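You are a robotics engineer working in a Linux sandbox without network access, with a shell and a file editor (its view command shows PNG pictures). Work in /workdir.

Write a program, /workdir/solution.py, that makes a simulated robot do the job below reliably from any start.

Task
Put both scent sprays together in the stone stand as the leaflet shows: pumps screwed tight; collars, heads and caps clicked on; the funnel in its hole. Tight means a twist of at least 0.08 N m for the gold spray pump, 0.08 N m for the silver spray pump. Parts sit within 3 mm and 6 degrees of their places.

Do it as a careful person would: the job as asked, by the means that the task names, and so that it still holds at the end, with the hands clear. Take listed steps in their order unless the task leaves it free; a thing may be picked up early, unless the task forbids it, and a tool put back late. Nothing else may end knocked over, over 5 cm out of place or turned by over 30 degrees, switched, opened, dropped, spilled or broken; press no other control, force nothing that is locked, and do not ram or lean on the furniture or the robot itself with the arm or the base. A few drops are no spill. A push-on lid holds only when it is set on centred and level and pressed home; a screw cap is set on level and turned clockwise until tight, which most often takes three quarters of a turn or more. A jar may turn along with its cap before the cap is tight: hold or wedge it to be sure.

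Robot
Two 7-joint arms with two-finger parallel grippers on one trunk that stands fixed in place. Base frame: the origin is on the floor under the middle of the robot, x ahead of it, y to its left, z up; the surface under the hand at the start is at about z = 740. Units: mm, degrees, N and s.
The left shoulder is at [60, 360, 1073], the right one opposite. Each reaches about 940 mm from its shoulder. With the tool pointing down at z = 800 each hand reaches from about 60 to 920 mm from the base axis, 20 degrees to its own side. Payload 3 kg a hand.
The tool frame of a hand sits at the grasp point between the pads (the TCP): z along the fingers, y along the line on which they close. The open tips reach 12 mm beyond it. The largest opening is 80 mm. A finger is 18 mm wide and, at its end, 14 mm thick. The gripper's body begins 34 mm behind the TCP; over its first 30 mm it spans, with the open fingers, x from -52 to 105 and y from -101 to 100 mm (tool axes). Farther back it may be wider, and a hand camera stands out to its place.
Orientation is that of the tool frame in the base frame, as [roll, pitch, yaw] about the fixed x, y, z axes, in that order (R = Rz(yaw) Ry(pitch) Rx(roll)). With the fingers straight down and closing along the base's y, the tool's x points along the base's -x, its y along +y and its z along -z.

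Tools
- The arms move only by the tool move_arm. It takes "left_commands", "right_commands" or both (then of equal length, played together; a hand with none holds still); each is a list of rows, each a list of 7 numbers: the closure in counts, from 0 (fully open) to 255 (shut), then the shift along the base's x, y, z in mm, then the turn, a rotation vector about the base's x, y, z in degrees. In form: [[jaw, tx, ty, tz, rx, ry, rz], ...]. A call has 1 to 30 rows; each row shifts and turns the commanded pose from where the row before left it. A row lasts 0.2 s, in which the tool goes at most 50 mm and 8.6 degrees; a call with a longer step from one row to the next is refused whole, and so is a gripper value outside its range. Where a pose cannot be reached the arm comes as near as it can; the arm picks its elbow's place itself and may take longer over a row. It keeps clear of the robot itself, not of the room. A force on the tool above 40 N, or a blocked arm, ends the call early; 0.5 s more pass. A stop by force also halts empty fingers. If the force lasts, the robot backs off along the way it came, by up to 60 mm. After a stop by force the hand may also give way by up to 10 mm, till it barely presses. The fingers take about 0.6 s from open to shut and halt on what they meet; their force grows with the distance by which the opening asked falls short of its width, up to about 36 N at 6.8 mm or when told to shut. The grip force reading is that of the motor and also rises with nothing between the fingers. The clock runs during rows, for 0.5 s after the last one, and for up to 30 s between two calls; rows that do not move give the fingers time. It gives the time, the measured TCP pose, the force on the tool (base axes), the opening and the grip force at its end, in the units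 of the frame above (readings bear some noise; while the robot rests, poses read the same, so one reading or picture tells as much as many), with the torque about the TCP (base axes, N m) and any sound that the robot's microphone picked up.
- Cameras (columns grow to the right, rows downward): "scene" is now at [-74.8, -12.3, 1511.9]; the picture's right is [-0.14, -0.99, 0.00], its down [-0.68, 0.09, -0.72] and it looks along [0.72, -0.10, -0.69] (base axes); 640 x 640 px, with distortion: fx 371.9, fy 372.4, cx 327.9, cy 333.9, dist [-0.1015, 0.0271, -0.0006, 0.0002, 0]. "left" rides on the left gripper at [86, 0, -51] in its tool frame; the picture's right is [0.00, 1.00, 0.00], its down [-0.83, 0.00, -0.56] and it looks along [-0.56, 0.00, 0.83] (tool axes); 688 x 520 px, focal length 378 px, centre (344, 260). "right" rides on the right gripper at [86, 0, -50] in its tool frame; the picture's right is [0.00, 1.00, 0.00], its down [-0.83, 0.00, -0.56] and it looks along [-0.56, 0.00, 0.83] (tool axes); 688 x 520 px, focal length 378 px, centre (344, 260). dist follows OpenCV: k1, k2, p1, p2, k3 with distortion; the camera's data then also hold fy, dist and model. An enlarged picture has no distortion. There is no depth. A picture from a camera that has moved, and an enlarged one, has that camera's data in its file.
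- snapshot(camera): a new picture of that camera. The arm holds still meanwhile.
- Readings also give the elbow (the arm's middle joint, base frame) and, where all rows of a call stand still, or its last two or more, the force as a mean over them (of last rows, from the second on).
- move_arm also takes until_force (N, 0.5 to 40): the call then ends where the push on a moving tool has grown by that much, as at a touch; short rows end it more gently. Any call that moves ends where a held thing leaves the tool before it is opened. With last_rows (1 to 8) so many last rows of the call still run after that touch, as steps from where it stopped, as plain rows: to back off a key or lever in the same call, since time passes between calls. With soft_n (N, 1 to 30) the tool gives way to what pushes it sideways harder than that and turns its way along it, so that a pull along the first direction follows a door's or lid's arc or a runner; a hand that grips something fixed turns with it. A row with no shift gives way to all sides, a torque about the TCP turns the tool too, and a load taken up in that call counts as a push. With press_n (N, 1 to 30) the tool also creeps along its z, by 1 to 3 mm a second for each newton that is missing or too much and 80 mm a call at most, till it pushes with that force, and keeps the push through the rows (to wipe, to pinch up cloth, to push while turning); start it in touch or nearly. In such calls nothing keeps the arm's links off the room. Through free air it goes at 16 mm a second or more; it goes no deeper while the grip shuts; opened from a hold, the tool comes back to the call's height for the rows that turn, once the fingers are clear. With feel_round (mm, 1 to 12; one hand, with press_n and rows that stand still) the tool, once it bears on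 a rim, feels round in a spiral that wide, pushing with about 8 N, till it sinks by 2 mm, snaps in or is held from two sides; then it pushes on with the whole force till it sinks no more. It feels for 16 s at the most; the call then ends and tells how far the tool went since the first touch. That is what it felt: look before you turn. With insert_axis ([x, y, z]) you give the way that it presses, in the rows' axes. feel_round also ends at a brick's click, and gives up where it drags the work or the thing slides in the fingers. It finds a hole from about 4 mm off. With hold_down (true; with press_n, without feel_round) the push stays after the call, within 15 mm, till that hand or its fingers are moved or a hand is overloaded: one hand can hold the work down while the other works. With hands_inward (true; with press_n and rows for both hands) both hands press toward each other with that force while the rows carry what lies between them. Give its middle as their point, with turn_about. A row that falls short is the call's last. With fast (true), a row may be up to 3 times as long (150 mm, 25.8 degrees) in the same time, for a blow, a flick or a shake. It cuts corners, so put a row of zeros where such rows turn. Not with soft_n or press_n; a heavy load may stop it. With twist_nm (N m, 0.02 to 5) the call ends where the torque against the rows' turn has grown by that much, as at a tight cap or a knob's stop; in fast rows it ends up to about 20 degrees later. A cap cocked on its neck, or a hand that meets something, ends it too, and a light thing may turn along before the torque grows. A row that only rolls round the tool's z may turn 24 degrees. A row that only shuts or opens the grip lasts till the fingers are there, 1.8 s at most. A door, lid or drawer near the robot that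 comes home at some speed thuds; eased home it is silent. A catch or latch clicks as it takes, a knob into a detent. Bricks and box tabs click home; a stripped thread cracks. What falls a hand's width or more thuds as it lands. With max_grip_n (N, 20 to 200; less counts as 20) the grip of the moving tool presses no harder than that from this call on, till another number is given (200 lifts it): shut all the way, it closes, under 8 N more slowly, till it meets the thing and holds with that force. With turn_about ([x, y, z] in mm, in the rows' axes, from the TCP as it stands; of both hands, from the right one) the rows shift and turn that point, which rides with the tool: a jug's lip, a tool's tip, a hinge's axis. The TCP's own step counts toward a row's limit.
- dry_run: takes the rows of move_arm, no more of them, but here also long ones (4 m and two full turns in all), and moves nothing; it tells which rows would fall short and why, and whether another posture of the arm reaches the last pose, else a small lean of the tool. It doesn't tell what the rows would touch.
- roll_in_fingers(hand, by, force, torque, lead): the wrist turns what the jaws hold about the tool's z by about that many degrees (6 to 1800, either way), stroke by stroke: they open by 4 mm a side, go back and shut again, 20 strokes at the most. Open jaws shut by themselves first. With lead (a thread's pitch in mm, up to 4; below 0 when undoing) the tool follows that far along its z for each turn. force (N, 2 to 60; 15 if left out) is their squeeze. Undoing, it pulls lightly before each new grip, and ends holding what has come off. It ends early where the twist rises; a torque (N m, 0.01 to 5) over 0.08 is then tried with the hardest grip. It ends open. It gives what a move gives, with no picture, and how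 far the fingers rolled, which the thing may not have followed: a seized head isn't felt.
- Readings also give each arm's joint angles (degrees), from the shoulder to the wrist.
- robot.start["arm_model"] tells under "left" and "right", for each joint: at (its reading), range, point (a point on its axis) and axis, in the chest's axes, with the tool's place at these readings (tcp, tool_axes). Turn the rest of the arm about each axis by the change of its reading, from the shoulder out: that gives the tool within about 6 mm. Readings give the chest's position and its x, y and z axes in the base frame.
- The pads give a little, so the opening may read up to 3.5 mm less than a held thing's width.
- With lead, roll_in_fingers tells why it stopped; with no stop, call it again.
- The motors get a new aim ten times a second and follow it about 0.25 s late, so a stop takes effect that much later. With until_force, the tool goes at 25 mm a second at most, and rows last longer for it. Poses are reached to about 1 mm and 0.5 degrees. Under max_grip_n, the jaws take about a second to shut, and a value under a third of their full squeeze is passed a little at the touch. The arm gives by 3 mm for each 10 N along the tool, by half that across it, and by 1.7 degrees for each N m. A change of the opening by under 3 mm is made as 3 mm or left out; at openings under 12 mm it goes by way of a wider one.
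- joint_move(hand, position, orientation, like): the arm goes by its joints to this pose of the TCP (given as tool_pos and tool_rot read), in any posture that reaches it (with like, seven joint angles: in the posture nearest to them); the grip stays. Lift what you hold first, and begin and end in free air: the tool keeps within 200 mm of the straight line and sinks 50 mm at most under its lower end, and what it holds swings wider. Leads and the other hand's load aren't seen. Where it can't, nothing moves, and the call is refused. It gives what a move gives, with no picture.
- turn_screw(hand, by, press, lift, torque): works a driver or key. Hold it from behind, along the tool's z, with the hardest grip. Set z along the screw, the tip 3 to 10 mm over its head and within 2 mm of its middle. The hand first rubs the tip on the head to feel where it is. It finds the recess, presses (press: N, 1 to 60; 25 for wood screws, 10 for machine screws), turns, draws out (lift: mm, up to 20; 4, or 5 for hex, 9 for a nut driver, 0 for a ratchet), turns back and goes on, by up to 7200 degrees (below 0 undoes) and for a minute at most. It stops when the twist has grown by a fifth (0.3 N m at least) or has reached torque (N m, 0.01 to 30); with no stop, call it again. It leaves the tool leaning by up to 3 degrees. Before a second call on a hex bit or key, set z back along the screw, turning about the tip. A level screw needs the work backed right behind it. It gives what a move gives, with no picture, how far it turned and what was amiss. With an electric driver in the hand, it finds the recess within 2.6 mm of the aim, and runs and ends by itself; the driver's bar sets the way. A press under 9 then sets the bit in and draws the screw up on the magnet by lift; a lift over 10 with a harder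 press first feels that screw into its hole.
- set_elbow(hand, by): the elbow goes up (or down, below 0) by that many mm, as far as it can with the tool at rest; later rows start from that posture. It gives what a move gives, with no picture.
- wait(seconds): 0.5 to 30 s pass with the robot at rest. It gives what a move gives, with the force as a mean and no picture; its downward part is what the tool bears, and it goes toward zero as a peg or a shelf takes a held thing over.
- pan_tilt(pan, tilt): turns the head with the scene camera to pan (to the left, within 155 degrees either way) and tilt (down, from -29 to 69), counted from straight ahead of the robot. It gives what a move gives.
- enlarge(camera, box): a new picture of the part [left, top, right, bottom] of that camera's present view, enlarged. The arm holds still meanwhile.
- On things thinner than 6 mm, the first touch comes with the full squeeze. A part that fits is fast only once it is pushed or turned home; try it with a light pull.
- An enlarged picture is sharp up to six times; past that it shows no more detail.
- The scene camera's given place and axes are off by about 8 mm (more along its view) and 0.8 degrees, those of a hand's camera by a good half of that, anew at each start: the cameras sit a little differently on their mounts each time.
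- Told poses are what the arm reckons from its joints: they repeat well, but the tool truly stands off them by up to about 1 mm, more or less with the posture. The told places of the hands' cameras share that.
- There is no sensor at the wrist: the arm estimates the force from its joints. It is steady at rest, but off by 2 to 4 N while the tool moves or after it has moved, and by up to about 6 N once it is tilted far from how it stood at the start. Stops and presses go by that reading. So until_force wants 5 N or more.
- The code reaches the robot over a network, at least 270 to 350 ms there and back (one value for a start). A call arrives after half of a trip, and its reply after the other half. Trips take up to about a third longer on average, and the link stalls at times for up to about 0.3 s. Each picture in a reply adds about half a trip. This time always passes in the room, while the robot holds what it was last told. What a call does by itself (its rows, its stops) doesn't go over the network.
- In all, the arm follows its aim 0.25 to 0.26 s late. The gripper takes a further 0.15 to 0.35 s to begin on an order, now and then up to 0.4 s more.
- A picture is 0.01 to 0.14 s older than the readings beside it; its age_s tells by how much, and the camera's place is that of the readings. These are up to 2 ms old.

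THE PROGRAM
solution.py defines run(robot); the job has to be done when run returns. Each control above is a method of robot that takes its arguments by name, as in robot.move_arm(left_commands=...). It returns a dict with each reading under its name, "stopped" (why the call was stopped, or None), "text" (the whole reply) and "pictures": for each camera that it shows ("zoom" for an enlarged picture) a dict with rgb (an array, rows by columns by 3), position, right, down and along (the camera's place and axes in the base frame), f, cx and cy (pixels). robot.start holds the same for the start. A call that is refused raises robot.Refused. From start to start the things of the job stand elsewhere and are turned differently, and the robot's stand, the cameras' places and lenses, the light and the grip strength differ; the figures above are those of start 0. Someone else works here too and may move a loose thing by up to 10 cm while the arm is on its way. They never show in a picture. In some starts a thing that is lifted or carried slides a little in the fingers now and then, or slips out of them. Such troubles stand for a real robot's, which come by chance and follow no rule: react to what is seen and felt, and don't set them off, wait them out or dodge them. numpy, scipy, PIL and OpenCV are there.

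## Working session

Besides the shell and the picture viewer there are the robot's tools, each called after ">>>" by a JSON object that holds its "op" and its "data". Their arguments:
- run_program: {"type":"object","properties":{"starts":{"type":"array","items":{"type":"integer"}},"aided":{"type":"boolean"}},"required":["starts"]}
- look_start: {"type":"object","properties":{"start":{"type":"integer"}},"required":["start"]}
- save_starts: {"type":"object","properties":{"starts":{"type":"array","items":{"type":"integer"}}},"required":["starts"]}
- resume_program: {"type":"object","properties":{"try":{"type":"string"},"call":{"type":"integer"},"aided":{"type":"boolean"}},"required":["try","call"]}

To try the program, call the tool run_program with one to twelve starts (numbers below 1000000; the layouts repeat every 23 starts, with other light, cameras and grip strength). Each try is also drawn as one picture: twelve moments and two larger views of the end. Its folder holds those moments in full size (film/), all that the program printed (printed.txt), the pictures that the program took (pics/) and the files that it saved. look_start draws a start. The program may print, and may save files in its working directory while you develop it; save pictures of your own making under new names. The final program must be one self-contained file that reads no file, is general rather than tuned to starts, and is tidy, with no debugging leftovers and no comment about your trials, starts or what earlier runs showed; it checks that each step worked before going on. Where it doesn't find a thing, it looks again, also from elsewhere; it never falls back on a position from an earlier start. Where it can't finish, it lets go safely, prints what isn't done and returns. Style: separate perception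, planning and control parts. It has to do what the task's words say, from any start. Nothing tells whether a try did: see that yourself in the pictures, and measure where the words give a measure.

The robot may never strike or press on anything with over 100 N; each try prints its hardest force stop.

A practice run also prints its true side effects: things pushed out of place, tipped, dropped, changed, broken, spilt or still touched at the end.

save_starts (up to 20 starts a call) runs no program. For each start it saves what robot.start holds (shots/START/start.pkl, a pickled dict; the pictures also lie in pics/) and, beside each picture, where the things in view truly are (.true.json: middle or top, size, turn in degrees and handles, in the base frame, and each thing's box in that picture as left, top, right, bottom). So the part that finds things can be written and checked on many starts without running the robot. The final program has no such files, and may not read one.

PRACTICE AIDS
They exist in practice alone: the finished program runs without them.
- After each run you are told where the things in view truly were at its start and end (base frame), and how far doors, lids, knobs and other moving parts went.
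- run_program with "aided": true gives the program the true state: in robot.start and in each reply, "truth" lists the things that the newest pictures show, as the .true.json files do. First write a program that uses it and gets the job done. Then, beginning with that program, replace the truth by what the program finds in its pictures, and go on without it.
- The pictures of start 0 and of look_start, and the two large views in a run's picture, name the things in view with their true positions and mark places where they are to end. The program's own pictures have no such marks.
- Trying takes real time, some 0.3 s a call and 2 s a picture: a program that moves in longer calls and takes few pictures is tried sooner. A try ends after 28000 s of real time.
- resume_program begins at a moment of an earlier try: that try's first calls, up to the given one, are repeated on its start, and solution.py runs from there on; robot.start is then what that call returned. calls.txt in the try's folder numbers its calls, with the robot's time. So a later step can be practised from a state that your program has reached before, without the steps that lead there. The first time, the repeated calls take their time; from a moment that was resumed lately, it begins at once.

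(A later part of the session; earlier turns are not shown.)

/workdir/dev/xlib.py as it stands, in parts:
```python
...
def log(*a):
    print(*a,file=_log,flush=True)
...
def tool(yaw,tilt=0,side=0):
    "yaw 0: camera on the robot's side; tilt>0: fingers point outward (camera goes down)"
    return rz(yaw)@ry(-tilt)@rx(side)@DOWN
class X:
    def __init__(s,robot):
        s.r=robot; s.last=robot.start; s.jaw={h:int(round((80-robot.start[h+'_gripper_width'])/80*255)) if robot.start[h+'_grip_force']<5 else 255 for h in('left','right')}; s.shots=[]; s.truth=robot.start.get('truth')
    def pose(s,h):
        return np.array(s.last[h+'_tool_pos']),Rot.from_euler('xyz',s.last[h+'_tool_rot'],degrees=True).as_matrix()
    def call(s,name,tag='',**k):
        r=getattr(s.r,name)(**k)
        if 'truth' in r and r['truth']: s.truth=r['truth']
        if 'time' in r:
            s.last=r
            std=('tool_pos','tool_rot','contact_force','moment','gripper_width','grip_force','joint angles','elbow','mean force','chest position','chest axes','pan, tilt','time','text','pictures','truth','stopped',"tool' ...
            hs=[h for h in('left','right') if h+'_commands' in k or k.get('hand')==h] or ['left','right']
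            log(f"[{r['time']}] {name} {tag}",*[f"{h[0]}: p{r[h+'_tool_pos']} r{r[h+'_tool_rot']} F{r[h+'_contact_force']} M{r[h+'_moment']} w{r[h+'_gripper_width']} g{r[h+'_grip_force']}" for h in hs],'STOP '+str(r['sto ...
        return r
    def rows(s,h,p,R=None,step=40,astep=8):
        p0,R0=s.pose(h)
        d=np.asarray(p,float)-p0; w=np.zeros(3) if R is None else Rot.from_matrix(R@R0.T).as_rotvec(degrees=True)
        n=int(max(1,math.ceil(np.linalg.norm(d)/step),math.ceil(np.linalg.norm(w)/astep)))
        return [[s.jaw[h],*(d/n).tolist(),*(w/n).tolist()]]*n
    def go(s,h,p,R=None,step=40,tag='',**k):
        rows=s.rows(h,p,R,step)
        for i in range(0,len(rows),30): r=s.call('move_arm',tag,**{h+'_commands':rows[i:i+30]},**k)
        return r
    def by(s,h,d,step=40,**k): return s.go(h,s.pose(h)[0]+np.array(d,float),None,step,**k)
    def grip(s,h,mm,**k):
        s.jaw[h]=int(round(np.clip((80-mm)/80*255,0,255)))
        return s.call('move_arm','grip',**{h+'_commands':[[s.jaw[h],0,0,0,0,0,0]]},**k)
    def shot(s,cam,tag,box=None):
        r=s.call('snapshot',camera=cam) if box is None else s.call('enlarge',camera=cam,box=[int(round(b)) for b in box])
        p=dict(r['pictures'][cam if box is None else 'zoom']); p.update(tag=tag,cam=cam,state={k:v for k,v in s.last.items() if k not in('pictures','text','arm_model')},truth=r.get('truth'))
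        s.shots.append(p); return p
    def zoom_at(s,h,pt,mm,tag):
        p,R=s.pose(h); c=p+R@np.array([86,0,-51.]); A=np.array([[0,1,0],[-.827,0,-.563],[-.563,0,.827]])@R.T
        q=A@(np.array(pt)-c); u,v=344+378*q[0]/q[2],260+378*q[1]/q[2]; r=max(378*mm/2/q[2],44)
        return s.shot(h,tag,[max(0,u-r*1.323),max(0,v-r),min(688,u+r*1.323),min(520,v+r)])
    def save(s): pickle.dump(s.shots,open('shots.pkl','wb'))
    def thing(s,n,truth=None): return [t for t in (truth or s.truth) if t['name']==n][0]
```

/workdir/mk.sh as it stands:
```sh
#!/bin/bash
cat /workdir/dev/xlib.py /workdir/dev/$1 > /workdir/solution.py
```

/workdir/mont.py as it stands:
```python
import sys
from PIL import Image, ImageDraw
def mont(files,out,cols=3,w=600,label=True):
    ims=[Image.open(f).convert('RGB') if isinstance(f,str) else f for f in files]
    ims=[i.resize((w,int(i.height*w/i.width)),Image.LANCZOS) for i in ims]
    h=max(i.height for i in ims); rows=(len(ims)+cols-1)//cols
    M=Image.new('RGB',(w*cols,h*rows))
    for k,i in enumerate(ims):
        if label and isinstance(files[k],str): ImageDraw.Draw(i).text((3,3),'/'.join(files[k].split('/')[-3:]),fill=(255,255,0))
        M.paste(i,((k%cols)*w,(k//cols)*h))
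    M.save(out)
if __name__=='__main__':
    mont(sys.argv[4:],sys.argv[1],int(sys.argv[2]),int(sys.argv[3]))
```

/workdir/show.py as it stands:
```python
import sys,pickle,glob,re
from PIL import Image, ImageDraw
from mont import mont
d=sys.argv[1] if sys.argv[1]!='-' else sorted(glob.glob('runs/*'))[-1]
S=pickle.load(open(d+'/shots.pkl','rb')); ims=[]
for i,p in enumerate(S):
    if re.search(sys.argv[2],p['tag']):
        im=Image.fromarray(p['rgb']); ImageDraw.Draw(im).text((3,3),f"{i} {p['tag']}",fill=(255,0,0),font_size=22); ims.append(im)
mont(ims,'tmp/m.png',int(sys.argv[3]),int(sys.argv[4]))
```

View /workdir/tmp/m2.png

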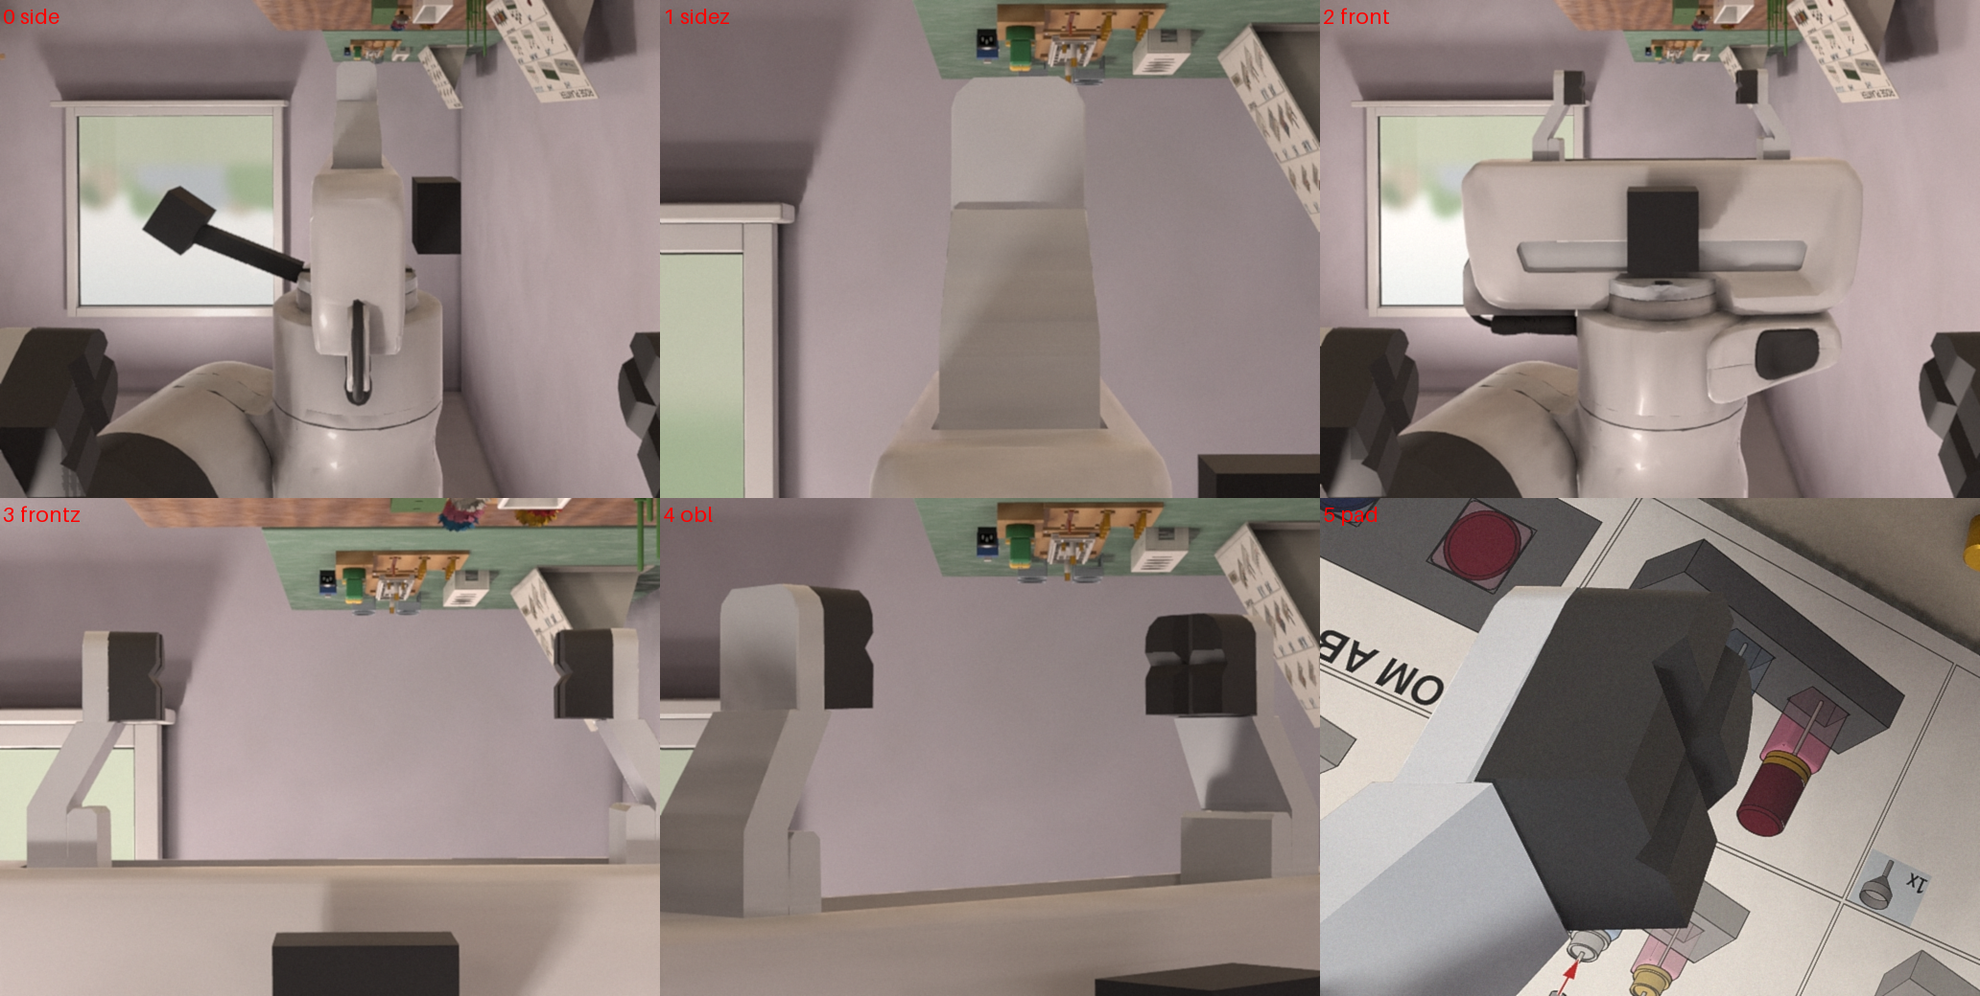

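```bash
cd /workdir/dev && cat >> xlib.py <<'EOF'
def tr(x,n):
    t=[t for t in x.truth if t['name']==n]
    log('   truth',n,(t[0]['centre'],t[0]['yaw'],t[0]['tilt'],t[0]['foot_top_z'],{k:v for k,v in t[0].items() if k not in('name','centre','yaw','tilt','foot_top_z','size')}) if t else None)
def scene_at(x,pt,tag,r=30):
    p=x.r.start['pictures'].get('scene') if 'pictures' in x.r.start else None
    if p is None: p=x.shot('scene','sc')
    q=np.array([p['right'],p['down'],p['along']])@(np.array(pt)-p['position']); u,v=p['cx']+p['f']*q[0]/q[2],p['cy']+p['f']*q[1]/q[2]
    return x.shot('scene',tag,[u-r,v-r,u+r,v+r])
A0=np.array([458,128])+np.array([np.cos(np.radians(124)),np.sin(np.radians(124))])*-52
B0=np.array([458,128])+np.array([np.cos(np.radians(124)),np.sin(np.radians(124))])*18
H0=np.array([458,128])+np.array([np.cos(np.radians(124)),np.sin(np.radians(124))])*70
EOF
cat > e3.py <<'EOF'
def run(robot):
    x=X(robot); T=robot.start['truth']
    c=lambda n: np.array(x.thing(n,T)['centre'])
    x.go('right',[450,-400,1000],tool(0))
    h='left'
    for n,yaw,P in(('pink flacon',-10,A0),('blue flacon',-61,B0)):
        p=c(n); x.grip(h,55)
        x.go(h,[*p[:2],900],tool(yaw)); x.go(h,[*p[:2],790],tool(yaw),step=20); x.grip(h,0)
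        x.go(h,[*p[:2],890],tool(yaw)); x.shot(h,'held'); tr(x,n)
        x.go(h,[*P,890],tool(34)); x.go(h,[*P,822],tool(34)); x.shot(h,'over'); tr(x,n)
        x.go(h,[*P,790],tool(34),step=2,until_force=8); x.shot(h,'in'); tr(x,n)
        x.call('wait',seconds=0.5)
        x.by(h,[0,0,0],tag='zero row')
        x.grip(h,50); x.by(h,[0,0,100]);x.shot(h,'after'); tr(x,n)
    x.go(h,[450,400,1000],tool(0))
    h='right'; n='gold spray pump'; a=np.radians(81); u=np.array([np.cos(a),np.sin(a),0]); f=c(n)-21.5*u
    x.grip(h,45)
    R=tool(81-180,-45)
    x.go(h,[*f[:2],900],R); g=np.array([*f[:2],754.5])-2.4*u
    x.go(h,g+[0,0,40],R); x.shot(h,'pumphover')
    x.go(h,g,R,step=4,until_force=8); scene_at(x,g,'pick',45); x.grip(h,0); x.shot(h,'pumpgrip'); tr(x,n)
    x.by(h,[0,0,150]); x.shot(h,'pumpheld'); tr(x,n)
    R=tool(34,45)
    x.go(h,[500,-100,950],tool(0,0)); x.go(h,[*A0,920],R); x.shot(h,'pumpover'); tr(x,n); scene_at(x,[*A0,860],'over',40)
    x.save()
EOF
../mk.sh e3.py; cat > ../lg.sh <<'EOF'
#!/bin/bash
d=$(ls -d /workdir/runs/* | tail -1); cut -c1-${1:-260} $d/log.txt | sed 's/, /,/g; s/move_arm/mv/'
EOF
chmod +x ../lg.sh
```

```text
(no output)
```

>>> {"op": "run_program", "data": {"starts": [0], "aided": true}}

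```text
start 0: the program ran to its end; ended at 77 s after 48 calls; force stops 0; side effects: sc pink pump is still touched; picture: runs/006_start0/film.png
truly, at the start (base frame, mm): stone stand middle [458.0, 128.0, 753.0], turned 124.0 degrees; pink flacon middle [565.0, -83.0, 777.0], turned -10.0 degrees; blue flacon middle [657.0, 56.0, 777.0], turned -151.0 degrees; little funnel middle [735.0, -325.0, 800.0], turned -90.0 degrees; gold spray pump middle [551.0, -290.0, 751.0], turned 81.0 degrees; gold collar middle [718.0, 211.0, 747.0], turned -94.0 degrees; gold spray head middle [766.0, -63.0, 748.0], turned -113.0 degrees; red flacon cap middle [667.0, -328.0, 758.0], turned 179.0 degrees; silver spray pump middle [474.0, -73.0, 751.0], turned 10.0 degrees; silver collar middle [804.0, 332.0, 747.0], turned -63.0 degrees; silver spray head middle [745.0, 102.0, 748.0], turned 163.0 degrees; blue flacon cap middle [707.0, -141.0, 758.0], turned 92.0 degrees; scent spray leaflet middle [918.0, -95.0, 873.0], turned -88.0 degrees
truly, at the end (base frame, mm): stone stand middle [458.0, 128.0, 753.0], turned 124.0 degrees; pink flacon middle [475.0, 76.0, 784.0], turned 34.0 degrees; blue flacon middle [447.0, 143.0, 785.0], turned -56.0 degrees; gold spray pump middle [491.0, 87.0, 897.0], turned -146.0 degrees; gold collar middle [718.0, 211.0, 747.0], turned -94.0 degrees; red flacon cap middle [667.0, -328.0, 758.0], turned 179.0 degrees; silver spray pump middle [474.0, -73.0, 751.0], turned 10.0 degrees; silver collar middle [804.0, 332.0, 747.0], turned -63.0 degrees; silver spray head middle [745.0, 102.0, 748.0], turned 163.0 degrees
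```

```bash
cd /workdir; ./lg.sh; python3 show.py - '.' 5 390; tail -1 $(ls -d runs/* | tail -1)/calls.txt
```

```text
[1.9] mv  r: p[449.6,-399.9,999.6] r[179.9,0.1,-179.9] F[-0.6,1.2,-0.9] M[-0.17,0.05,-0.05] w79.9 g0.0  
[3.4] mv grip l: p[568.2,317.9,1061.6] r[180.0,0.1,-179.9] F[0.3,0.4,-0.1] M[-0.22,0.05,0.1] w55.0 g0.0  
[6.4] mv  l: p[565.3,-82.1,900.1] r[179.8,-0.2,169.9] F[0.1,1.3,-0.5] M[-0.25,-0.07,0.18] w55.0 g0.0  
[8.5] mv  l: p[565.1,-83.6,789.8] r[-179.7,0.2,169.8] F[1.2,0.3,-0.7] M[-0.27,0.05,0.17] w55.0 g0.0  
[10.4] mv grip l: p[565.0,-83.1,789.4] r[-179.7,0.2,169.9] F[1.3,0.0,-1.2] M[-0.2,0.09,0.22] w34.1 g36.2  
[11.9] mv  l: p[564.5,-82.6,889.3] r[179.9,-0.2,170.4] F[0.8,1.5,-3.2] M[-0.22,0.14,0.1] w34.1 g35.7  
   truth pink flacon ([565.0,-83.0,878.0],-10.0,1,[840.0,915.0],{})
[14.5] mv  l: p[486.7,83.9,890.1] r[-179.9,0.1,-146.2] F[-0.1,0.9,-1.9] M[-0.29,-0.04,0.21] w34.1 g36.0  
[15.8] mv  l: p[487.4,85.1,822.3] r[-179.9,0.1,-146.3] F[0.4,1.4,-0.2] M[-0.42,0.25,0.22] w34.1 g36.4  
   truth pink flacon ([487.0,86.0,810.0],34.0,1,[773.0,847.0],{})
[18.4] mv  l: p[488.3,85.2,815.4] r[-179.9,0.2,-145.8] F[1.6,2.4,0.0] M[-0.33,0.17,0.16] w34.1 g36.6 STOP stopped in row 7 (left hand): the force on the tool changed by as much as was asked; the commanded pose now lies on the row's line,as far a
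   truth pink flacon ([488.0,86.0,803.0],34.0,1,[766.0,840.0],{})
[20.4] wait  l: p[488.3,85.2,815.3] r[-179.9,0.2,-145.8] F[1.6,2.3,0.0] M[-0.31,0.15,0.16] w34.1 g36.1 r: p[450.0,-399.7,1000.1] r[-180.0,0.0,-179.9] F[-0.3,1.1,-0.9] M[-0.13,0.01,-0.14] w79.9 g0.1  
[21.4] mv zero row l: p[488.3,85.2,815.3] r[-179.9,0.2,-145.8] F[1.5,2.4,0.1] M[-0.31,0.15,0.18] w34.1 g35.9  
[22.9] mv grip l: p[488.4,85.1,815.4] r[-179.9,0.2,-145.8] F[1.6,2.0,0.0] M[-0.34,0.17,0.18] w49.9 g0.1  
[24.3] mv  l: p[487.5,85.2,915.2] r[-179.9,0.2,-145.9] F[-0.3,0.4,-0.8] M[-0.09,-0.03,0.09] w49.9 g0.1  
   truth pink flacon ([475.0,76.0,784.0],34.0,60,[751.0,817.0],{})
[26.2] mv grip l: p[487.5,85.2,914.7] r[-179.9,0.1,-145.8] F[-0.5,0.3,-0.8] M[-0.08,-0.04,0.09] w55.0 g0.0  
[29.5] mv  l: p[657.2,56.2,900.2] r[-179.8,-0.1,118.8] F[-0.9,0.8,-0.6] M[-0.3,-0.03,0.04] w55.0 g0.1  
[31.5] mv  l: p[657.4,55.7,790.2] r[179.7,0.2,119.0] F[1.8,0.0,-1.1] M[-0.06,0.14,0.35] w55.0 g0.1  
[33.5] mv grip l: p[657.4,56.0,790.1] r[179.7,0.2,119.0] F[1.9,0.0,-1.3] M[0.04,0.11,0.33] w34.1 g36.2  
[35.1] mv  l: p[656.5,56.5,890.8] r[-180.0,-0.2,119.0] F[1.1,0.1,-2.1] M[-0.36,0.33,0.05] w34.1 g35.7  
   truth blue flacon ([656.0,57.0,877.0],-151.0,0,[840.0,914.0],{})
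[38.9] mv  l: p[448.5,143.2,888.5] r[179.9,-0.1,-146.0] F[0.4,1.6,-1.4] M[-0.19,-0.13,0.26] w34.1 g35.6  
[40.1] mv  l: p[447.6,142.3,822.6] r[-179.9,0.2,-145.7] F[0.3,0.8,-1.3] M[-0.3,-0.02,0.34] w34.1 g35.4  
   truth blue flacon ([446.0,142.0,810.0],-56.0,0,[773.0,847.0],{})
[44.7] mv  l: p[448.1,142.5,798.0] r[179.8,0.1,-146.2] F[0.0,2.0,-0.9] M[-0.14,-0.2,0.29] w34.1 g35.3 STOP stopped in row 16 (left hand): the force on the tool changed by as much as was asked; the commanded pose now lies on the row's line,as far
   truth blue flacon ([447.0,142.0,785.0],-56.0,0,[748.0,822.0],{})
[46.6] wait  l: p[448.1,142.5,798.0] r[179.8,0.1,-146.2] F[-0.2,1.6,-0.6] M[-0.15,-0.2,0.28] w34.1 g35.7 r: p[450.0,-399.7,1000.1] r[-180.0,0.0,-179.9] F[-0.6,0.4,-1.6] M[-0.17,0.02,-0.09] w79.9 g0.0  
[47.7] mv zero row l: p[448.1,142.5,798.0] r[179.8,0.1,-146.2] F[-0.1,1.6,-0.7] M[-0.15,-0.19,0.27] w34.1 g36.1  
[49.1] mv grip l: p[446.9,142.4,798.3] r[179.8,0.1,-146.2] F[-0.1,1.4,-0.9] M[-0.16,-0.22,0.36] w49.9 g0.0  
[50.6] mv  l: p[447.7,142.7,898.1] r[179.8,0.1,-146.2] F[1.6,0.7,-1.5] M[-0.22,0.13,0.11] w49.9 g0.0  
   truth blue flacon ([447.0,143.0,785.0],-56.0,0,[748.0,822.0],{})
[54.2] mv  l: p[449.9,399.9,1000.6] r[-179.8,0.1,-179.9] F[0.4,1.9,-2.6] M[-0.33,0.11,-0.08] w49.9 g0.0  
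[55.9] mv grip r: p[449.9,-399.8,1000.1] r[-180.0,0.0,-179.9] F[-0.6,0.7,-1.5] M[-0.17,-0.01,-0.08] w45.1 g0.0  
[59.5] mv  r: p[548.1,-311.5,899.7] r[-180.0,-44.9,81.1] F[-0.7,0.8,0.3] M[-0.29,-0.18,0.03] w45.1 g0.1  
[61.0] mv  r: p[547.1,-313.3,793.8] r[-180.0,-45.0,81.1] F[-1.5,1.1,-0.1] M[-0.32,-0.14,-0.01] w45.1 g0.0  
[64.3] mv  r: p[547.2,-313.5,755.1] r[-179.9,-44.9,81.0] F[-0.3,0.8,0.0] M[-0.49,-0.07,0.12] w45.1 g0.1  
[66.8] mv grip r: p[547.1,-313.4,755.0] r[-179.9,-44.9,81.0] F[-0.7,0.8,0.0] M[-0.49,-0.09,0.1] w20.2 g35.7  
   truth gold spray pump ([551.0,-290.0,751.0],-8.0,90,[740.0,761.0],{})
[69.0] mv  r: p[546.1,-313.9,904.5] r[-179.8,-45.0,80.7] F[-0.3,1.5,-0.8] M[-0.3,0.02,-0.03] w20.2 g36.5  
   truth gold spray pump ([550.0,-291.0,901.0],-34.0,90,[890.0,911.0],{})
[73.1] mv  r: p[500.7,-98.8,949.8] r[180.0,-0.2,179.9] F[0.5,0.0,-1.1] M[-0.17,0.1,-0.05] w20.2 g36.3  
[76.1] mv  r: p[487.2,84.6,921.0] r[-179.7,44.9,-145.5] F[-1.4,1.0,-1.0] M[-0.24,-0.42,-0.24] w20.2 g35.7  
   truth gold spray pump ([491.0,87.0,897.0],-146.0,0,[860.0,933.0],{})
48 77.0 s enlarge
```

View /workdir/tmp/m.png

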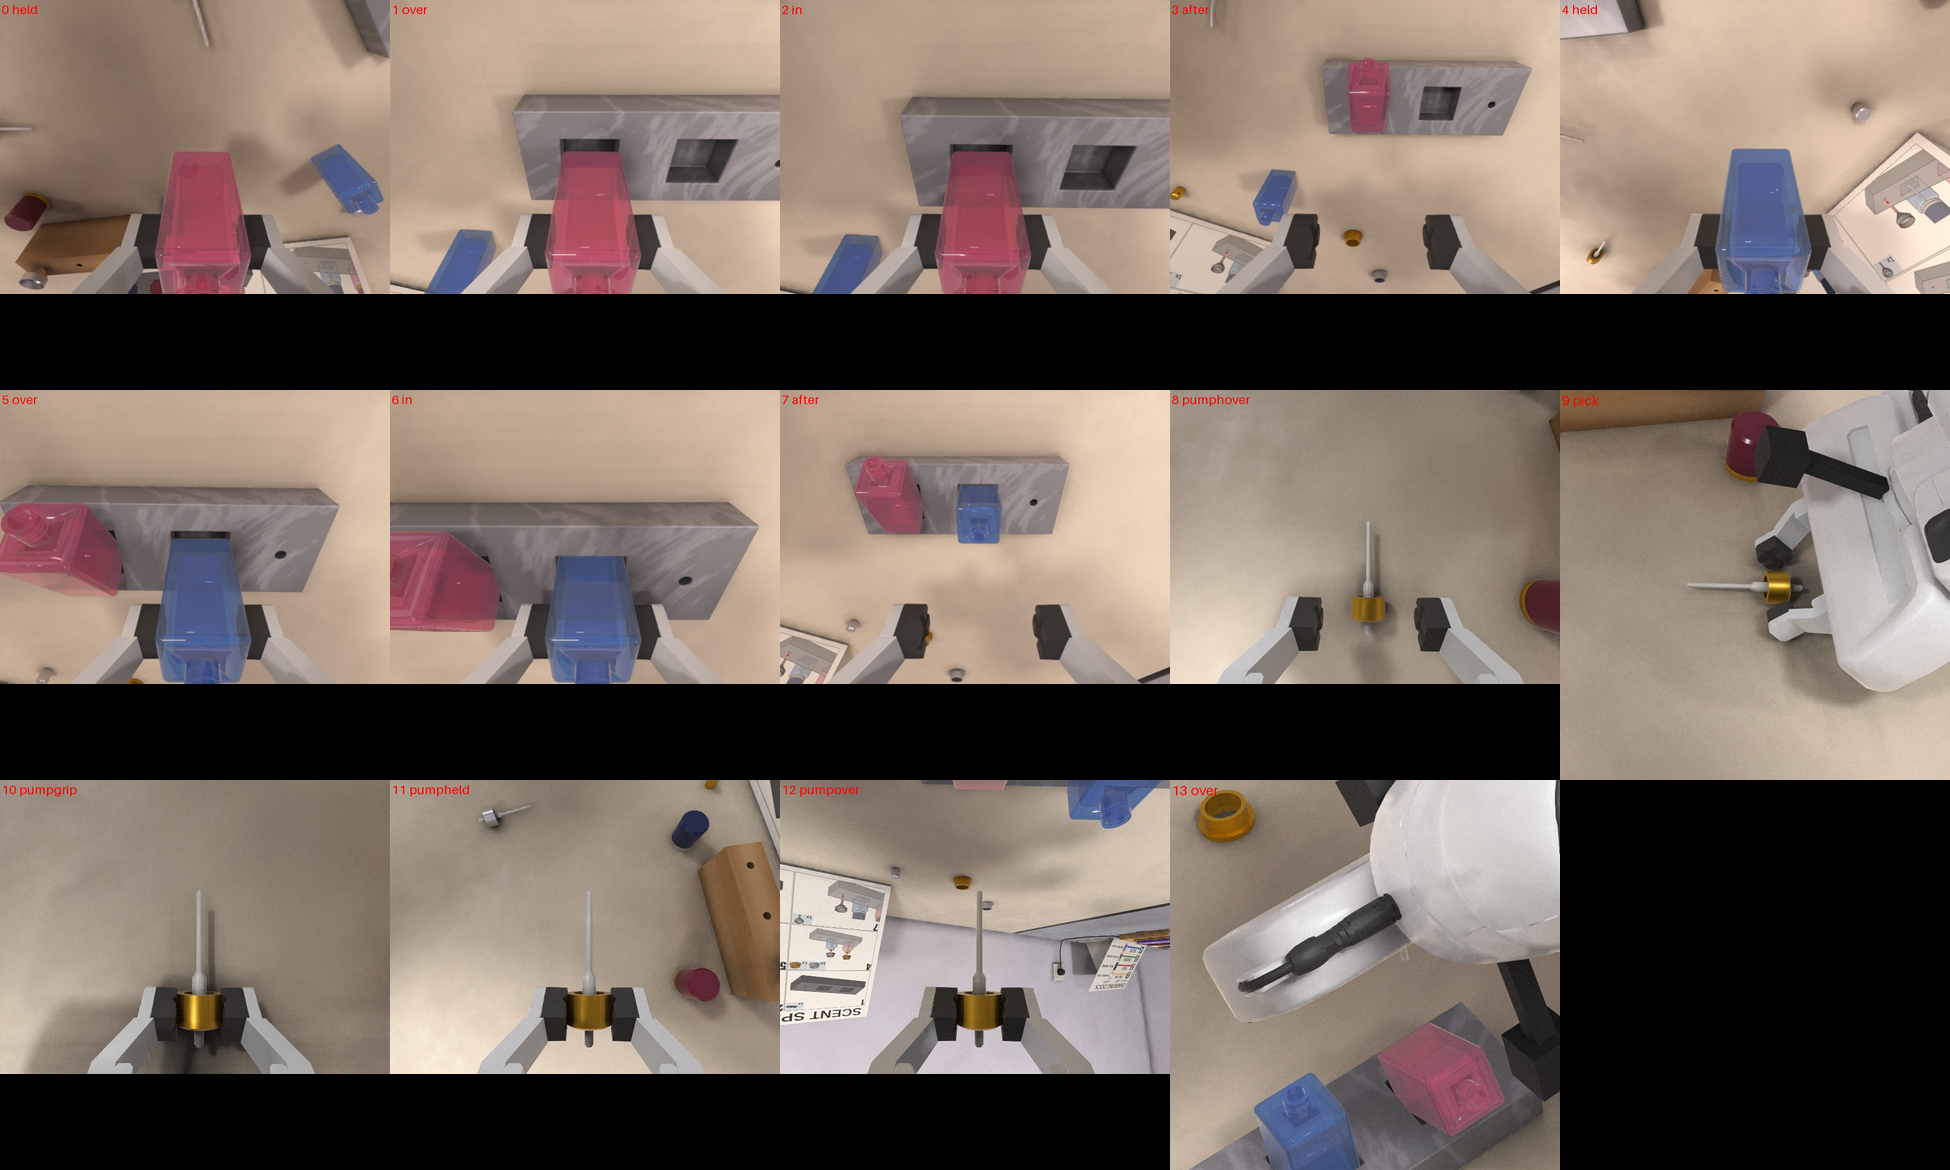

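```bash
cd /workdir/dev && python3 - <<'EOF'
s=open('xlib.py').read()
s=s.replace("s.shots=[]; s.truth","s.cmd={h:s.pose(h) for h in('left','right')}; s.shots=[]; s.truth")
s=s.replace("""        p0,R0=s.pose(h)
        d=np""","""        p0,R0=s.cmd[h]
        d=np""")
s=s.replace("""        for i in range(0,len(rows),30): r=s.call('move_arm',tag,**{h+'_commands':rows[i:i+30]},**k)
        return r""","""        for i in range(0,len(rows),30):
            r=s.call('move_arm',tag,**{h+'_commands':rows[i:i+30]},**k)
            if r['stopped']: break
        s.cmd[h]=s.pose(h) if r['stopped'] or 'press_n' in k else (np.array(p,float),s.cmd[h][1] if R is None else R)
        return r
    def settle(s,h,p,R,n=3,tol=.25):
        for i in range(n):
            m,Rm=s.pose(h); e=np.array(p)-m; w=Rot.from_matrix(R@Rm.T).as_rotvec(degrees=True)
            if np.abs(e).max()<tol and np.abs(w).max()<.25: break
            s.go(h,s.cmd[h][0]+e,Rot.from_rotvec(w,degrees=True).as_matrix()@s.cmd[h][1],tag='settle')
    def still(s,h,n=1,tag='',**k):
        r=s.call('move_arm',tag,**{h+'_commands':[[s.jaw[h],0,0,0,0,0,0]]*n},**k)
        if k: s.cmd[h]=s.pose(h)
        return r""")
s=s.replace("return s.go(h,s.pose(h)[0]+np","return s.go(h,s.cmd[h][0]+np")
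s=s.replace("'STOP '+str(r['stopped'])","'STOP '+str(r['stopped']).replace('the force on the tool changed by as much as was asked','UF')")
open('xlib.py','w').write(s)
EOF
cat > e4.py <<'EOF'
def run(robot):
    x=X(robot); T=robot.start['truth']
    c=lambda n: np.array(x.thing(n,T)['centre'])
    x.go('right',[450,-400,1000],tool(0))
    h='left'
    for n,yaw,P,off in(('pink flacon',-10,A0,[1.5,1]),('blue flacon',-61,B0,[0,0])):
        p=c(n); x.grip(h,55)
        x.go(h,[*p[:2],900],tool(yaw)); x.go(h,[*p[:2],790],tool(yaw),step=20); x.grip(h,0)
        x.go(h,[*p[:2],890],tool(yaw)); P=P+off
        x.go(h,[*P,890],tool(34)); x.go(h,[*P,820],tool(34),tag=str(P))
        if off[0]:
            x.still(h,1); x.still(h,5); x.call('wait',seconds=2)
        x.settle(h,[*P,820],tool(34),n=4,tol=.15); x.shot(h,'over'); tr(x,n)
        x.still(h,1,'feel',press_n=10,feel_round=4); x.shot(h,'in'); tr(x,n)
        x.grip(h,50); x.by(h,[0,0,100]);x.shot(h,'after'); tr(x,n)
    x.go(h,[450,400,1000],tool(0))
    h='right'; n='gold spray pump'; a=np.radians(81); u=np.array([np.cos(a),np.sin(a),0]); f=c(n)-21.5*u
    x.grip(h,45)
    R=tool(81-180,-45)
    x.go(h,[*f[:2],900],R); g=np.array([*f[:2],754.5])-3.9*u
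    x.go(h,g+[0,0,20],R)
    x.go(h,g,R,step=4,until_force=8); x.grip(h,0); pg,Rg=x.pose(h); loc=Rg.T@(np.array([*f[:2],750.5])-pg); log('loc',loc)
    x.by(h,[0,0,150])
    R=tool(34,45)
    x.go(h,[500,-100,950],tool(0,0)); x.go(h,np.array([*A0,920])-R@loc,R)
    g=np.array([*A0,885])-R@loc; x.go(h,g,R,tag=str(g)); x.settle(h,g,R); x.shot(h,'pumpover'); tr(x,n)
    x.go(h,g-[0,0,45],R,step=4,until_force=6); x.shot(h,'pumpmid'); tr(x,n)
    x.go(h,g-[0,0,75],R,step=2,until_force=6); x.shot(h,'pumpin'); tr(x,n); x.zoom_at(h,[*A0,820],50,'pumpinz')
    x.grip(h,40); x.shot(h,'rel'); tr(x,n); x.zoom_at(h,[*A0,820],50,'relz')
    x.by(h,[0,0,60]); x.shot(h,'up'); tr(x,n)
    x.save()
EOF
../mk.sh e4.py
```

```text
(no output)
```

>>> {"op": "run_program", "data": {"starts": [0], "aided": true}}

```text
start 0: the program ran to its end; ended at 123 s after 62 calls; force stops 0; side effects: none; picture: runs/007_start0/film.png
truly, at the start (base frame, mm): stone stand middle [458.0, 128.0, 753.0], turned 124.0 degrees; pink flacon middle [565.0, -83.0, 777.0], turned -10.0 degrees; blue flacon middle [657.0, 56.0, 777.0], turned -151.0 degrees; little funnel middle [735.0, -325.0, 800.0], turned -90.0 degrees; gold spray pump middle [551.0, -290.0, 751.0], turned 81.0 degrees; gold collar middle [718.0, 211.0, 747.0], turned -94.0 degrees; gold spray head middle [766.0, -63.0, 748.0], turned -113.0 degrees; red flacon cap middle [667.0, -328.0, 758.0], turned 179.0 degrees; silver spray pump middle [474.0, -73.0, 751.0], turned 10.0 degrees; silver collar middle [804.0, 332.0, 747.0], turned -63.0 degrees; silver spray head middle [745.0, 102.0, 748.0], turned 163.0 degrees; blue flacon cap middle [707.0, -141.0, 758.0], turned 92.0 degrees; scent spray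 leaflet middle [918.0, -95.0, 873.0], turned -88.0 degrees
truly, at the end (base frame, mm): stone stand middle [450.0, 141.0, 753.0], turned 122.0 degrees; pink flacon middle [478.0, 98.0, 785.0], turned 31.0 degrees; blue flacon middle [680.0, 13.0, 757.0], turned -152.0 degrees; little funnel middle [735.0, -325.0, 800.0], turned -90.0 degrees; gold collar middle [718.0, 211.0, 747.0], turned -94.0 degrees; silver spray pump middle [474.0, -73.0, 751.0], turned 10.0 degrees; silver collar middle [804.0, 332.0, 747.0], turned -63.0 degrees; silver spray head middle [745.0, 102.0, 748.0], turned 163.0 degrees
```

```bash
cd /workdir; ./lg.sh 520 | sed -n '7,$p' | sed 's/ M\[[^]]*\]//g'; python3 show.py - 'pump|rel|up' 4 480; tail -1 $(ls -d runs/* | tail -1)/calls.txt
```

```text
[14.9] mv  l: p[489.1,85.6,889.5] r[-180.0,0.0,-146.0] F[0.5,1.5,0.0] w34.1 g36.0  
[16.2] mv [488.57803098  85.89004623] l: p[489.0,84.9,820.0] r[-180.0,0.0,-146.1] F[-1.5,1.3,-0.9] w34.1 g36.1  
[17.2] mv  l: p[489.0,85.1,820.0] r[179.9,0.0,-146.1] F[-1.5,1.4,-1.4] w34.1 g35.5  
[19.1] mv  l: p[489.0,85.1,819.9] r[179.9,0.0,-146.1] F[-1.5,1.3,-1.3] w34.1 g36.4  
[21.9] wait  l: p[489.0,85.1,820.0] r[179.9,0.0,-146.1] F[-1.5,1.2,-1.4] w34.1 g35.9 r: p[450.1,-399.7,1000.2] r[-180.0,0.0,-179.9] F[-0.7,1.3,-1.2] w79.9 g0.0  
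[23.0] mv settle l: p[488.0,86.3,820.0] r[179.9,0.0,-146.1] F[-1.3,1.6,-1.5] w34.1 g36.2  
[24.0] mv settle l: p[489.1,86.3,819.6] r[179.9,0.0,-146.1] F[-1.4,1.6,-2.1] w34.1 g36.1  
[25.1] mv settle l: p[488.8,84.8,820.3] r[-179.7,0.0,-145.8] F[-0.3,0.8,-1.7] w34.1 g36.4  
[26.2] mv settle l: p[488.9,86.2,819.9] r[-179.7,0.0,-145.8] F[-0.2,0.5,-2.0] w34.1 g35.8  
   truth pink flacon ([489.0,87.0,806.0],34.0,0,[769.0,843.0],{})
[32.1] mv feel l: p[486.4,84.8,798.1] r[-179.9,-0.1,-146.2] F[1.3,0.4,-0.2] w34.1 g35.7 STOP stopped in row 1 (left hand): it sank and bears again,or is held from two sides; the commanded pose is now the measured one {'the left tool went since the first touch': [-2.3,-0.8,-18.3],'stopped in row 1 (left hand)': 'it sank and bears again,or is held from two sides; the commanded pose is now the measured one'}
   truth pink flacon ([487.0,85.0,785.0],34.0,0,[748.0,822.0],{})
[33.9] mv grip l: p[486.4,84.7,798.1] r[-179.9,-0.1,-146.2] F[1.2,0.2,-0.9] w49.9 g0.0  
[35.4] mv  l: p[487.0,85.0,898.2] r[-179.9,-0.1,-146.2] F[0.0,1.2,-0.7] w49.9 g0.0  
   truth pink flacon ([487.0,85.0,785.0],34.0,0,[748.0,822.0],{})
[37.3] mv grip l: p[487.0,84.8,898.0] r[-179.9,-0.1,-146.2] F[-0.2,1.2,-0.6] w55.0 g0.1  
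[40.6] mv  l: p[657.0,56.0,900.1] r[-179.9,-0.4,118.9] F[0.1,1.3,-1.3] w55.0 g0.1  
[42.6] mv  l: p[657.5,56.2,790.7] r[180.0,-0.3,119.1] F[0.4,1.3,-1.2] w55.0 g0.1  
[44.5] mv grip l: p[657.4,56.1,790.9] r[180.0,-0.3,119.1] F[0.5,1.0,-1.4] w34.1 g35.9  
[46.0] mv  l: p[657.0,56.0,889.4] r[180.0,-0.3,119.1] F[1.3,2.2,-0.8] w0.0 g28.6 STOP stopped in row 3 (left hand): the held thing left the tool; the commanded pose is now the measured one {'stopped in row 3 (left hand)': 'the held thing left the tool; the commanded pose is now the measured one'}
[49.4] mv  l: p[448.5,142.2,890.9] r[-179.8,-0.1,-145.8] F[0.5,0.9,-0.2] w0.0 g27.5  
[50.6] mv [447.93452774 142.92267631] l: p[448.0,142.5,820.9] r[-179.9,0.1,-146.0] F[1.3,0.4,-0.8] w0.0 g27.2  
[51.7] mv settle l: p[447.9,142.7,820.3] r[-179.9,0.1,-146.0] F[1.6,0.6,-1.1] w0.0 g28.0  
[52.8] mv settle l: p[448.0,142.8,820.3] r[179.8,-0.3,-146.0] F[1.5,0.9,-0.8] w0.0 g27.6  
[53.8] mv settle l: p[447.7,142.6,819.0] r[-179.9,0.1,-146.0] F[1.3,1.4,-1.0] w0.0 g27.8  
[54.9] mv settle l: p[447.9,143.7,820.0] r[-179.9,0.1,-146.0] F[0.9,1.7,-1.1] w0.0 g27.9  
   truth blue flacon ([680.0,13.0,757.0],-152.0,90,[740.0,774.0],{})
[74.7] mv feel l: p[455.4,141.8,778.3] r[-170.8,-0.1,-147.3] F[0.2,1.3,-1.0] w0.0 g27.6 STOP stopped in row 1 (left hand): it sank and bears again,or is held from two sides; the commanded pose is now the measured one {'the left tool went since the first touch': [7.0,-1.0,-9.1],'stopped in row 1 (left hand)': 'it sank and bears again,or is held from two sides; the commanded pose is now the measured one'}
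   truth blue flacon ([680.0,13.0,757.0],-152.0,90,[740.0,774.0],{})
[81.0] mv grip l: p[457.2,139.8,780.1] r[-170.0,0.1,-147.2] F[2.0,-0.9,1.6] w45.8 g0.0  
[82.5] mv  l: p[456.0,141.9,877.9] r[-170.9,-0.1,-147.3] F[0.6,0.7,-2.2] w49.4 g0.1  
   truth blue flacon ([680.0,13.0,757.0],-152.0,90,[740.0,774.0],{})
[85.7] mv  l: p[449.7,400.3,1000.0] r[180.0,-0.2,179.9] F[1.2,2.5,-0.2] w49.4 g0.0  
[87.1] mv grip r: p[450.1,-399.8,1000.2] r[-180.0,0.0,-179.9] F[-0.7,1.8,-0.9] w45.1 g0.1  
[90.8] mv  r: p[548.6,-312.1,900.8] r[-179.9,-45.1,80.8] F[-0.5,0.8,0.0] w45.1 g0.1  
[92.5] mv  r: p[547.4,-315.6,774.9] r[-180.0,-45.1,80.9] F[-0.4,0.4,-1.3] w45.1 g0.1  
[94.4] mv  r: p[547.0,-315.5,755.3] r[180.0,-45.0,80.9] F[0.0,1.5,-0.8] w45.1 g0.1  
[96.5] mv grip r: p[547.1,-315.6,755.3] r[180.0,-45.0,80.9] F[0.0,1.4,-0.8] w0.0 g18.9  
loc [-0.28663092 -0.16040812  6.50159418]
[99.0] mv  r: p[547.7,-315.7,904.8] r[180.0,-45.0,80.9] F[-0.8,0.6,-1.4] w0.0 g19.1  
[103.4] mv  r: p[500.0,-100.7,949.7] r[-179.9,-0.1,179.9] F[-0.4,0.7,-1.5] w0.0 g18.7  
[106.3] mv  r: p[483.1,81.7,924.3] r[-179.9,45.0,-145.7] F[-1.2,-0.2,-0.9] w0.0 g19.2  
[107.4] mv [483.00895155  82.33890465 889.39464266] r: p[482.9,82.0,889.3] r[180.0,45.0,-145.7] F[-1.3,0.5,0.1] w0.0 g19.0  
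[108.4] mv settle r: p[482.8,82.1,889.2] r[179.9,44.9,-146.4] F[-0.5,0.8,0.1] w0.0 g18.9  
[109.5] mv settle r: p[483.0,82.0,889.4] r[180.0,45.0,-145.7] F[-1.0,1.4,-0.2] w0.0 g19.2  
[110.5] mv settle r: p[482.7,83.1,889.2] r[179.9,44.9,-146.3] F[-1.1,1.6,0.4] w0.0 g18.9  
   truth gold spray pump ([597.0,-216.0,750.0],-18.0,90,[737.0,763.0],{})
[114.3] mv  r: p[482.9,81.1,844.2] r[179.9,44.9,-146.3] F[-0.5,0.9,-0.3] w0.0 g18.8  
   truth gold spray pump ([597.0,-216.0,750.0],-18.0,90,[737.0,763.0],{})
[116.9] mv  r: p[483.0,81.2,836.9] r[179.9,45.0,-146.4] F[0.0,-0.4,1.2] w0.0 g18.6 STOP stopped in row 6 (right hand): UF; the commanded pose now lies on the row's line,as far along as the tool got {'stopped in row 6 (right hand)': "the force on the tool changed by as much as was asked; the commanded pose now lies on the row's line,as far along as the tool got"}
   truth gold spray pump ([597.0,-216.0,750.0],-18.0,90,[737.0,763.0],{})
[119.5] mv grip r: p[482.8,81.0,837.2] r[179.8,44.9,-145.9] F[-0.3,1.1,1.4] w39.8 g0.1  
   truth gold spray pump ([597.0,-216.0,750.0],-18.0,90,[737.0,763.0],{})
[122.0] mv  r: p[483.2,80.8,896.4] r[179.9,44.9,-145.9] F[-0.8,1.5,0.1] w40.1 g0.1  
   truth gold spray pump ([597.0,-216.0,750.0],-18.0,90,[737.0,763.0],{})
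62 122.3 s snapshot
```

View /workdir/tmp/m.png

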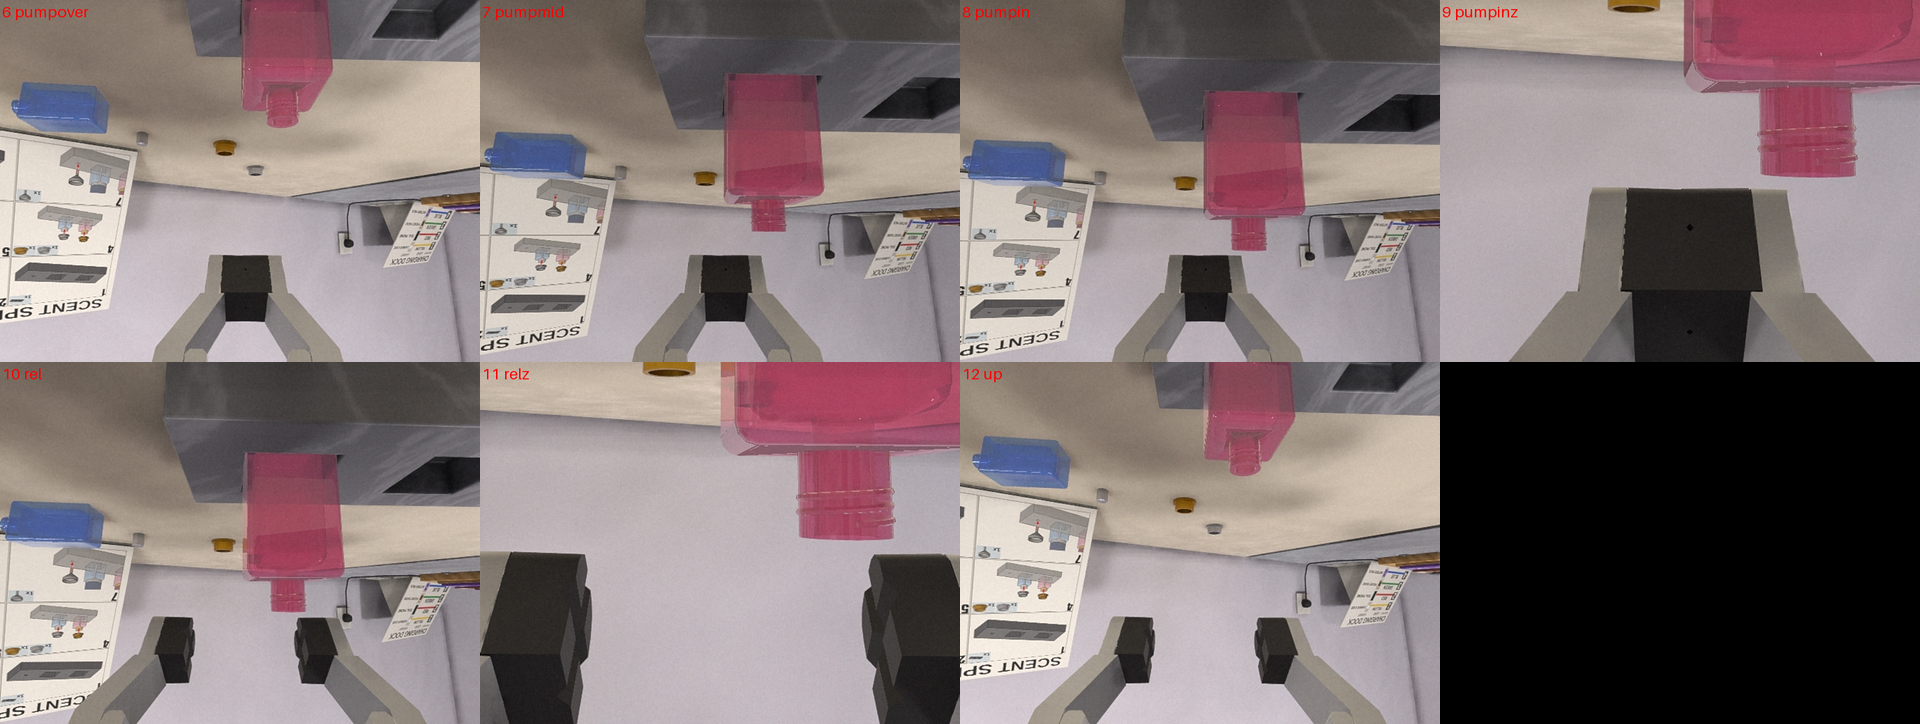

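```bash
cd /workdir; sed -n '14,24p' runs/007_start0/calls.txt; cd dev; cat > e5.py <<'EOF'
def fresh(x,h,n):
    x.shot(h,'look')
    t=[t for t in x.truth if t['name']==n]
    if not t: x.shot('scene','look'); t=[t for t in x.truth if t['name']==n]
    tr(x,n); return t[0]
def run(robot):
    x=X(robot)
    h='left'
    for n,yaw,P in(('blue flacon',-61,B0),):
        p=np.array([657,56]); x.grip(h,55)
        x.go(h,[*p[:2],900],tool(yaw)); fresh(x,h,n); x.go(h,[*p[:2],788],tool(yaw),step=25); x.grip(h,0)
        if x.go(h,[*p[:2],880],tool(yaw))['stopped']: return
        x.go(h,[*P,880],tool(34)); x.go(h,[*P,818],tool(34),tag=str(P))
        x.still(h,1,'feel',press_n=10,feel_round=4); x.shot(h,'in'); tr(x,n)
        x.grip(h,50); x.by(h,[0,0,100])
    x.go(h,[450,400,1000],tool(0))
    h='right'; n='gold spray pump'
    x.grip(h,45); R=tool(81-180,-45)
    x.go(h,[547,-315,830],R); t=fresh(x,h,n)
    a=np.radians(81); u=np.array([np.cos(a),np.sin(a),0]); f=np.array(t['centre'])-21.5*u
    g=np.array([*f[:2],754.5])-3.9*u
    x.go(h,g+[0,0,20],R)
    x.go(h,g,R,step=4,until_force=8); x.grip(h,0); pg,Rg=x.pose(h); loc=Rg.T@(np.array([*f[:2],750.5])-pg); log('loc',loc)
    if x.last[h+'_gripper_width']<10 or x.by(h,[0,0,150])['stopped']: x.save(); return
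    R=tool(34,45)
    x.go(h,[500,-100,950],tool(0,0)); x.go(h,np.array([*A0,920])-R@loc,R)
    g=np.array([*A0,885])-R@loc; x.go(h,g,R,tag=str(g)); x.shot(h,'pumpover'); tr(x,n)
    x.go(h,g-[0,0,45],R,step=4,until_force=6); x.shot(h,'pumpmid'); tr(x,n)
    x.go(h,g-[0,0,75],R,step=2,until_force=6); x.shot(h,'pumpin'); tr(x,n); x.zoom_at(h,[*A0,820],50,'pumpinz')
    x.grip(h,40); x.shot(h,'rel'); tr(x,n); x.zoom_at(h,[*A0,820],50,'relz')
    x.by(h,[0,0,60]); x.shot(h,'up'); tr(x,n)
    x.save()
EOF
../mk.sh e5.py
```

```text
14 25.1 s move_arm
15 26.2 s move_arm
16 26.5 s snapshot
17 32.1 s move_arm
18 32.5 s snapshot
19 33.9 s move_arm
20 35.4 s move_arm
21 35.7 s snapshot
22 37.3 s move_arm
23 40.6 s move_arm
24 42.6 s move_arm
```

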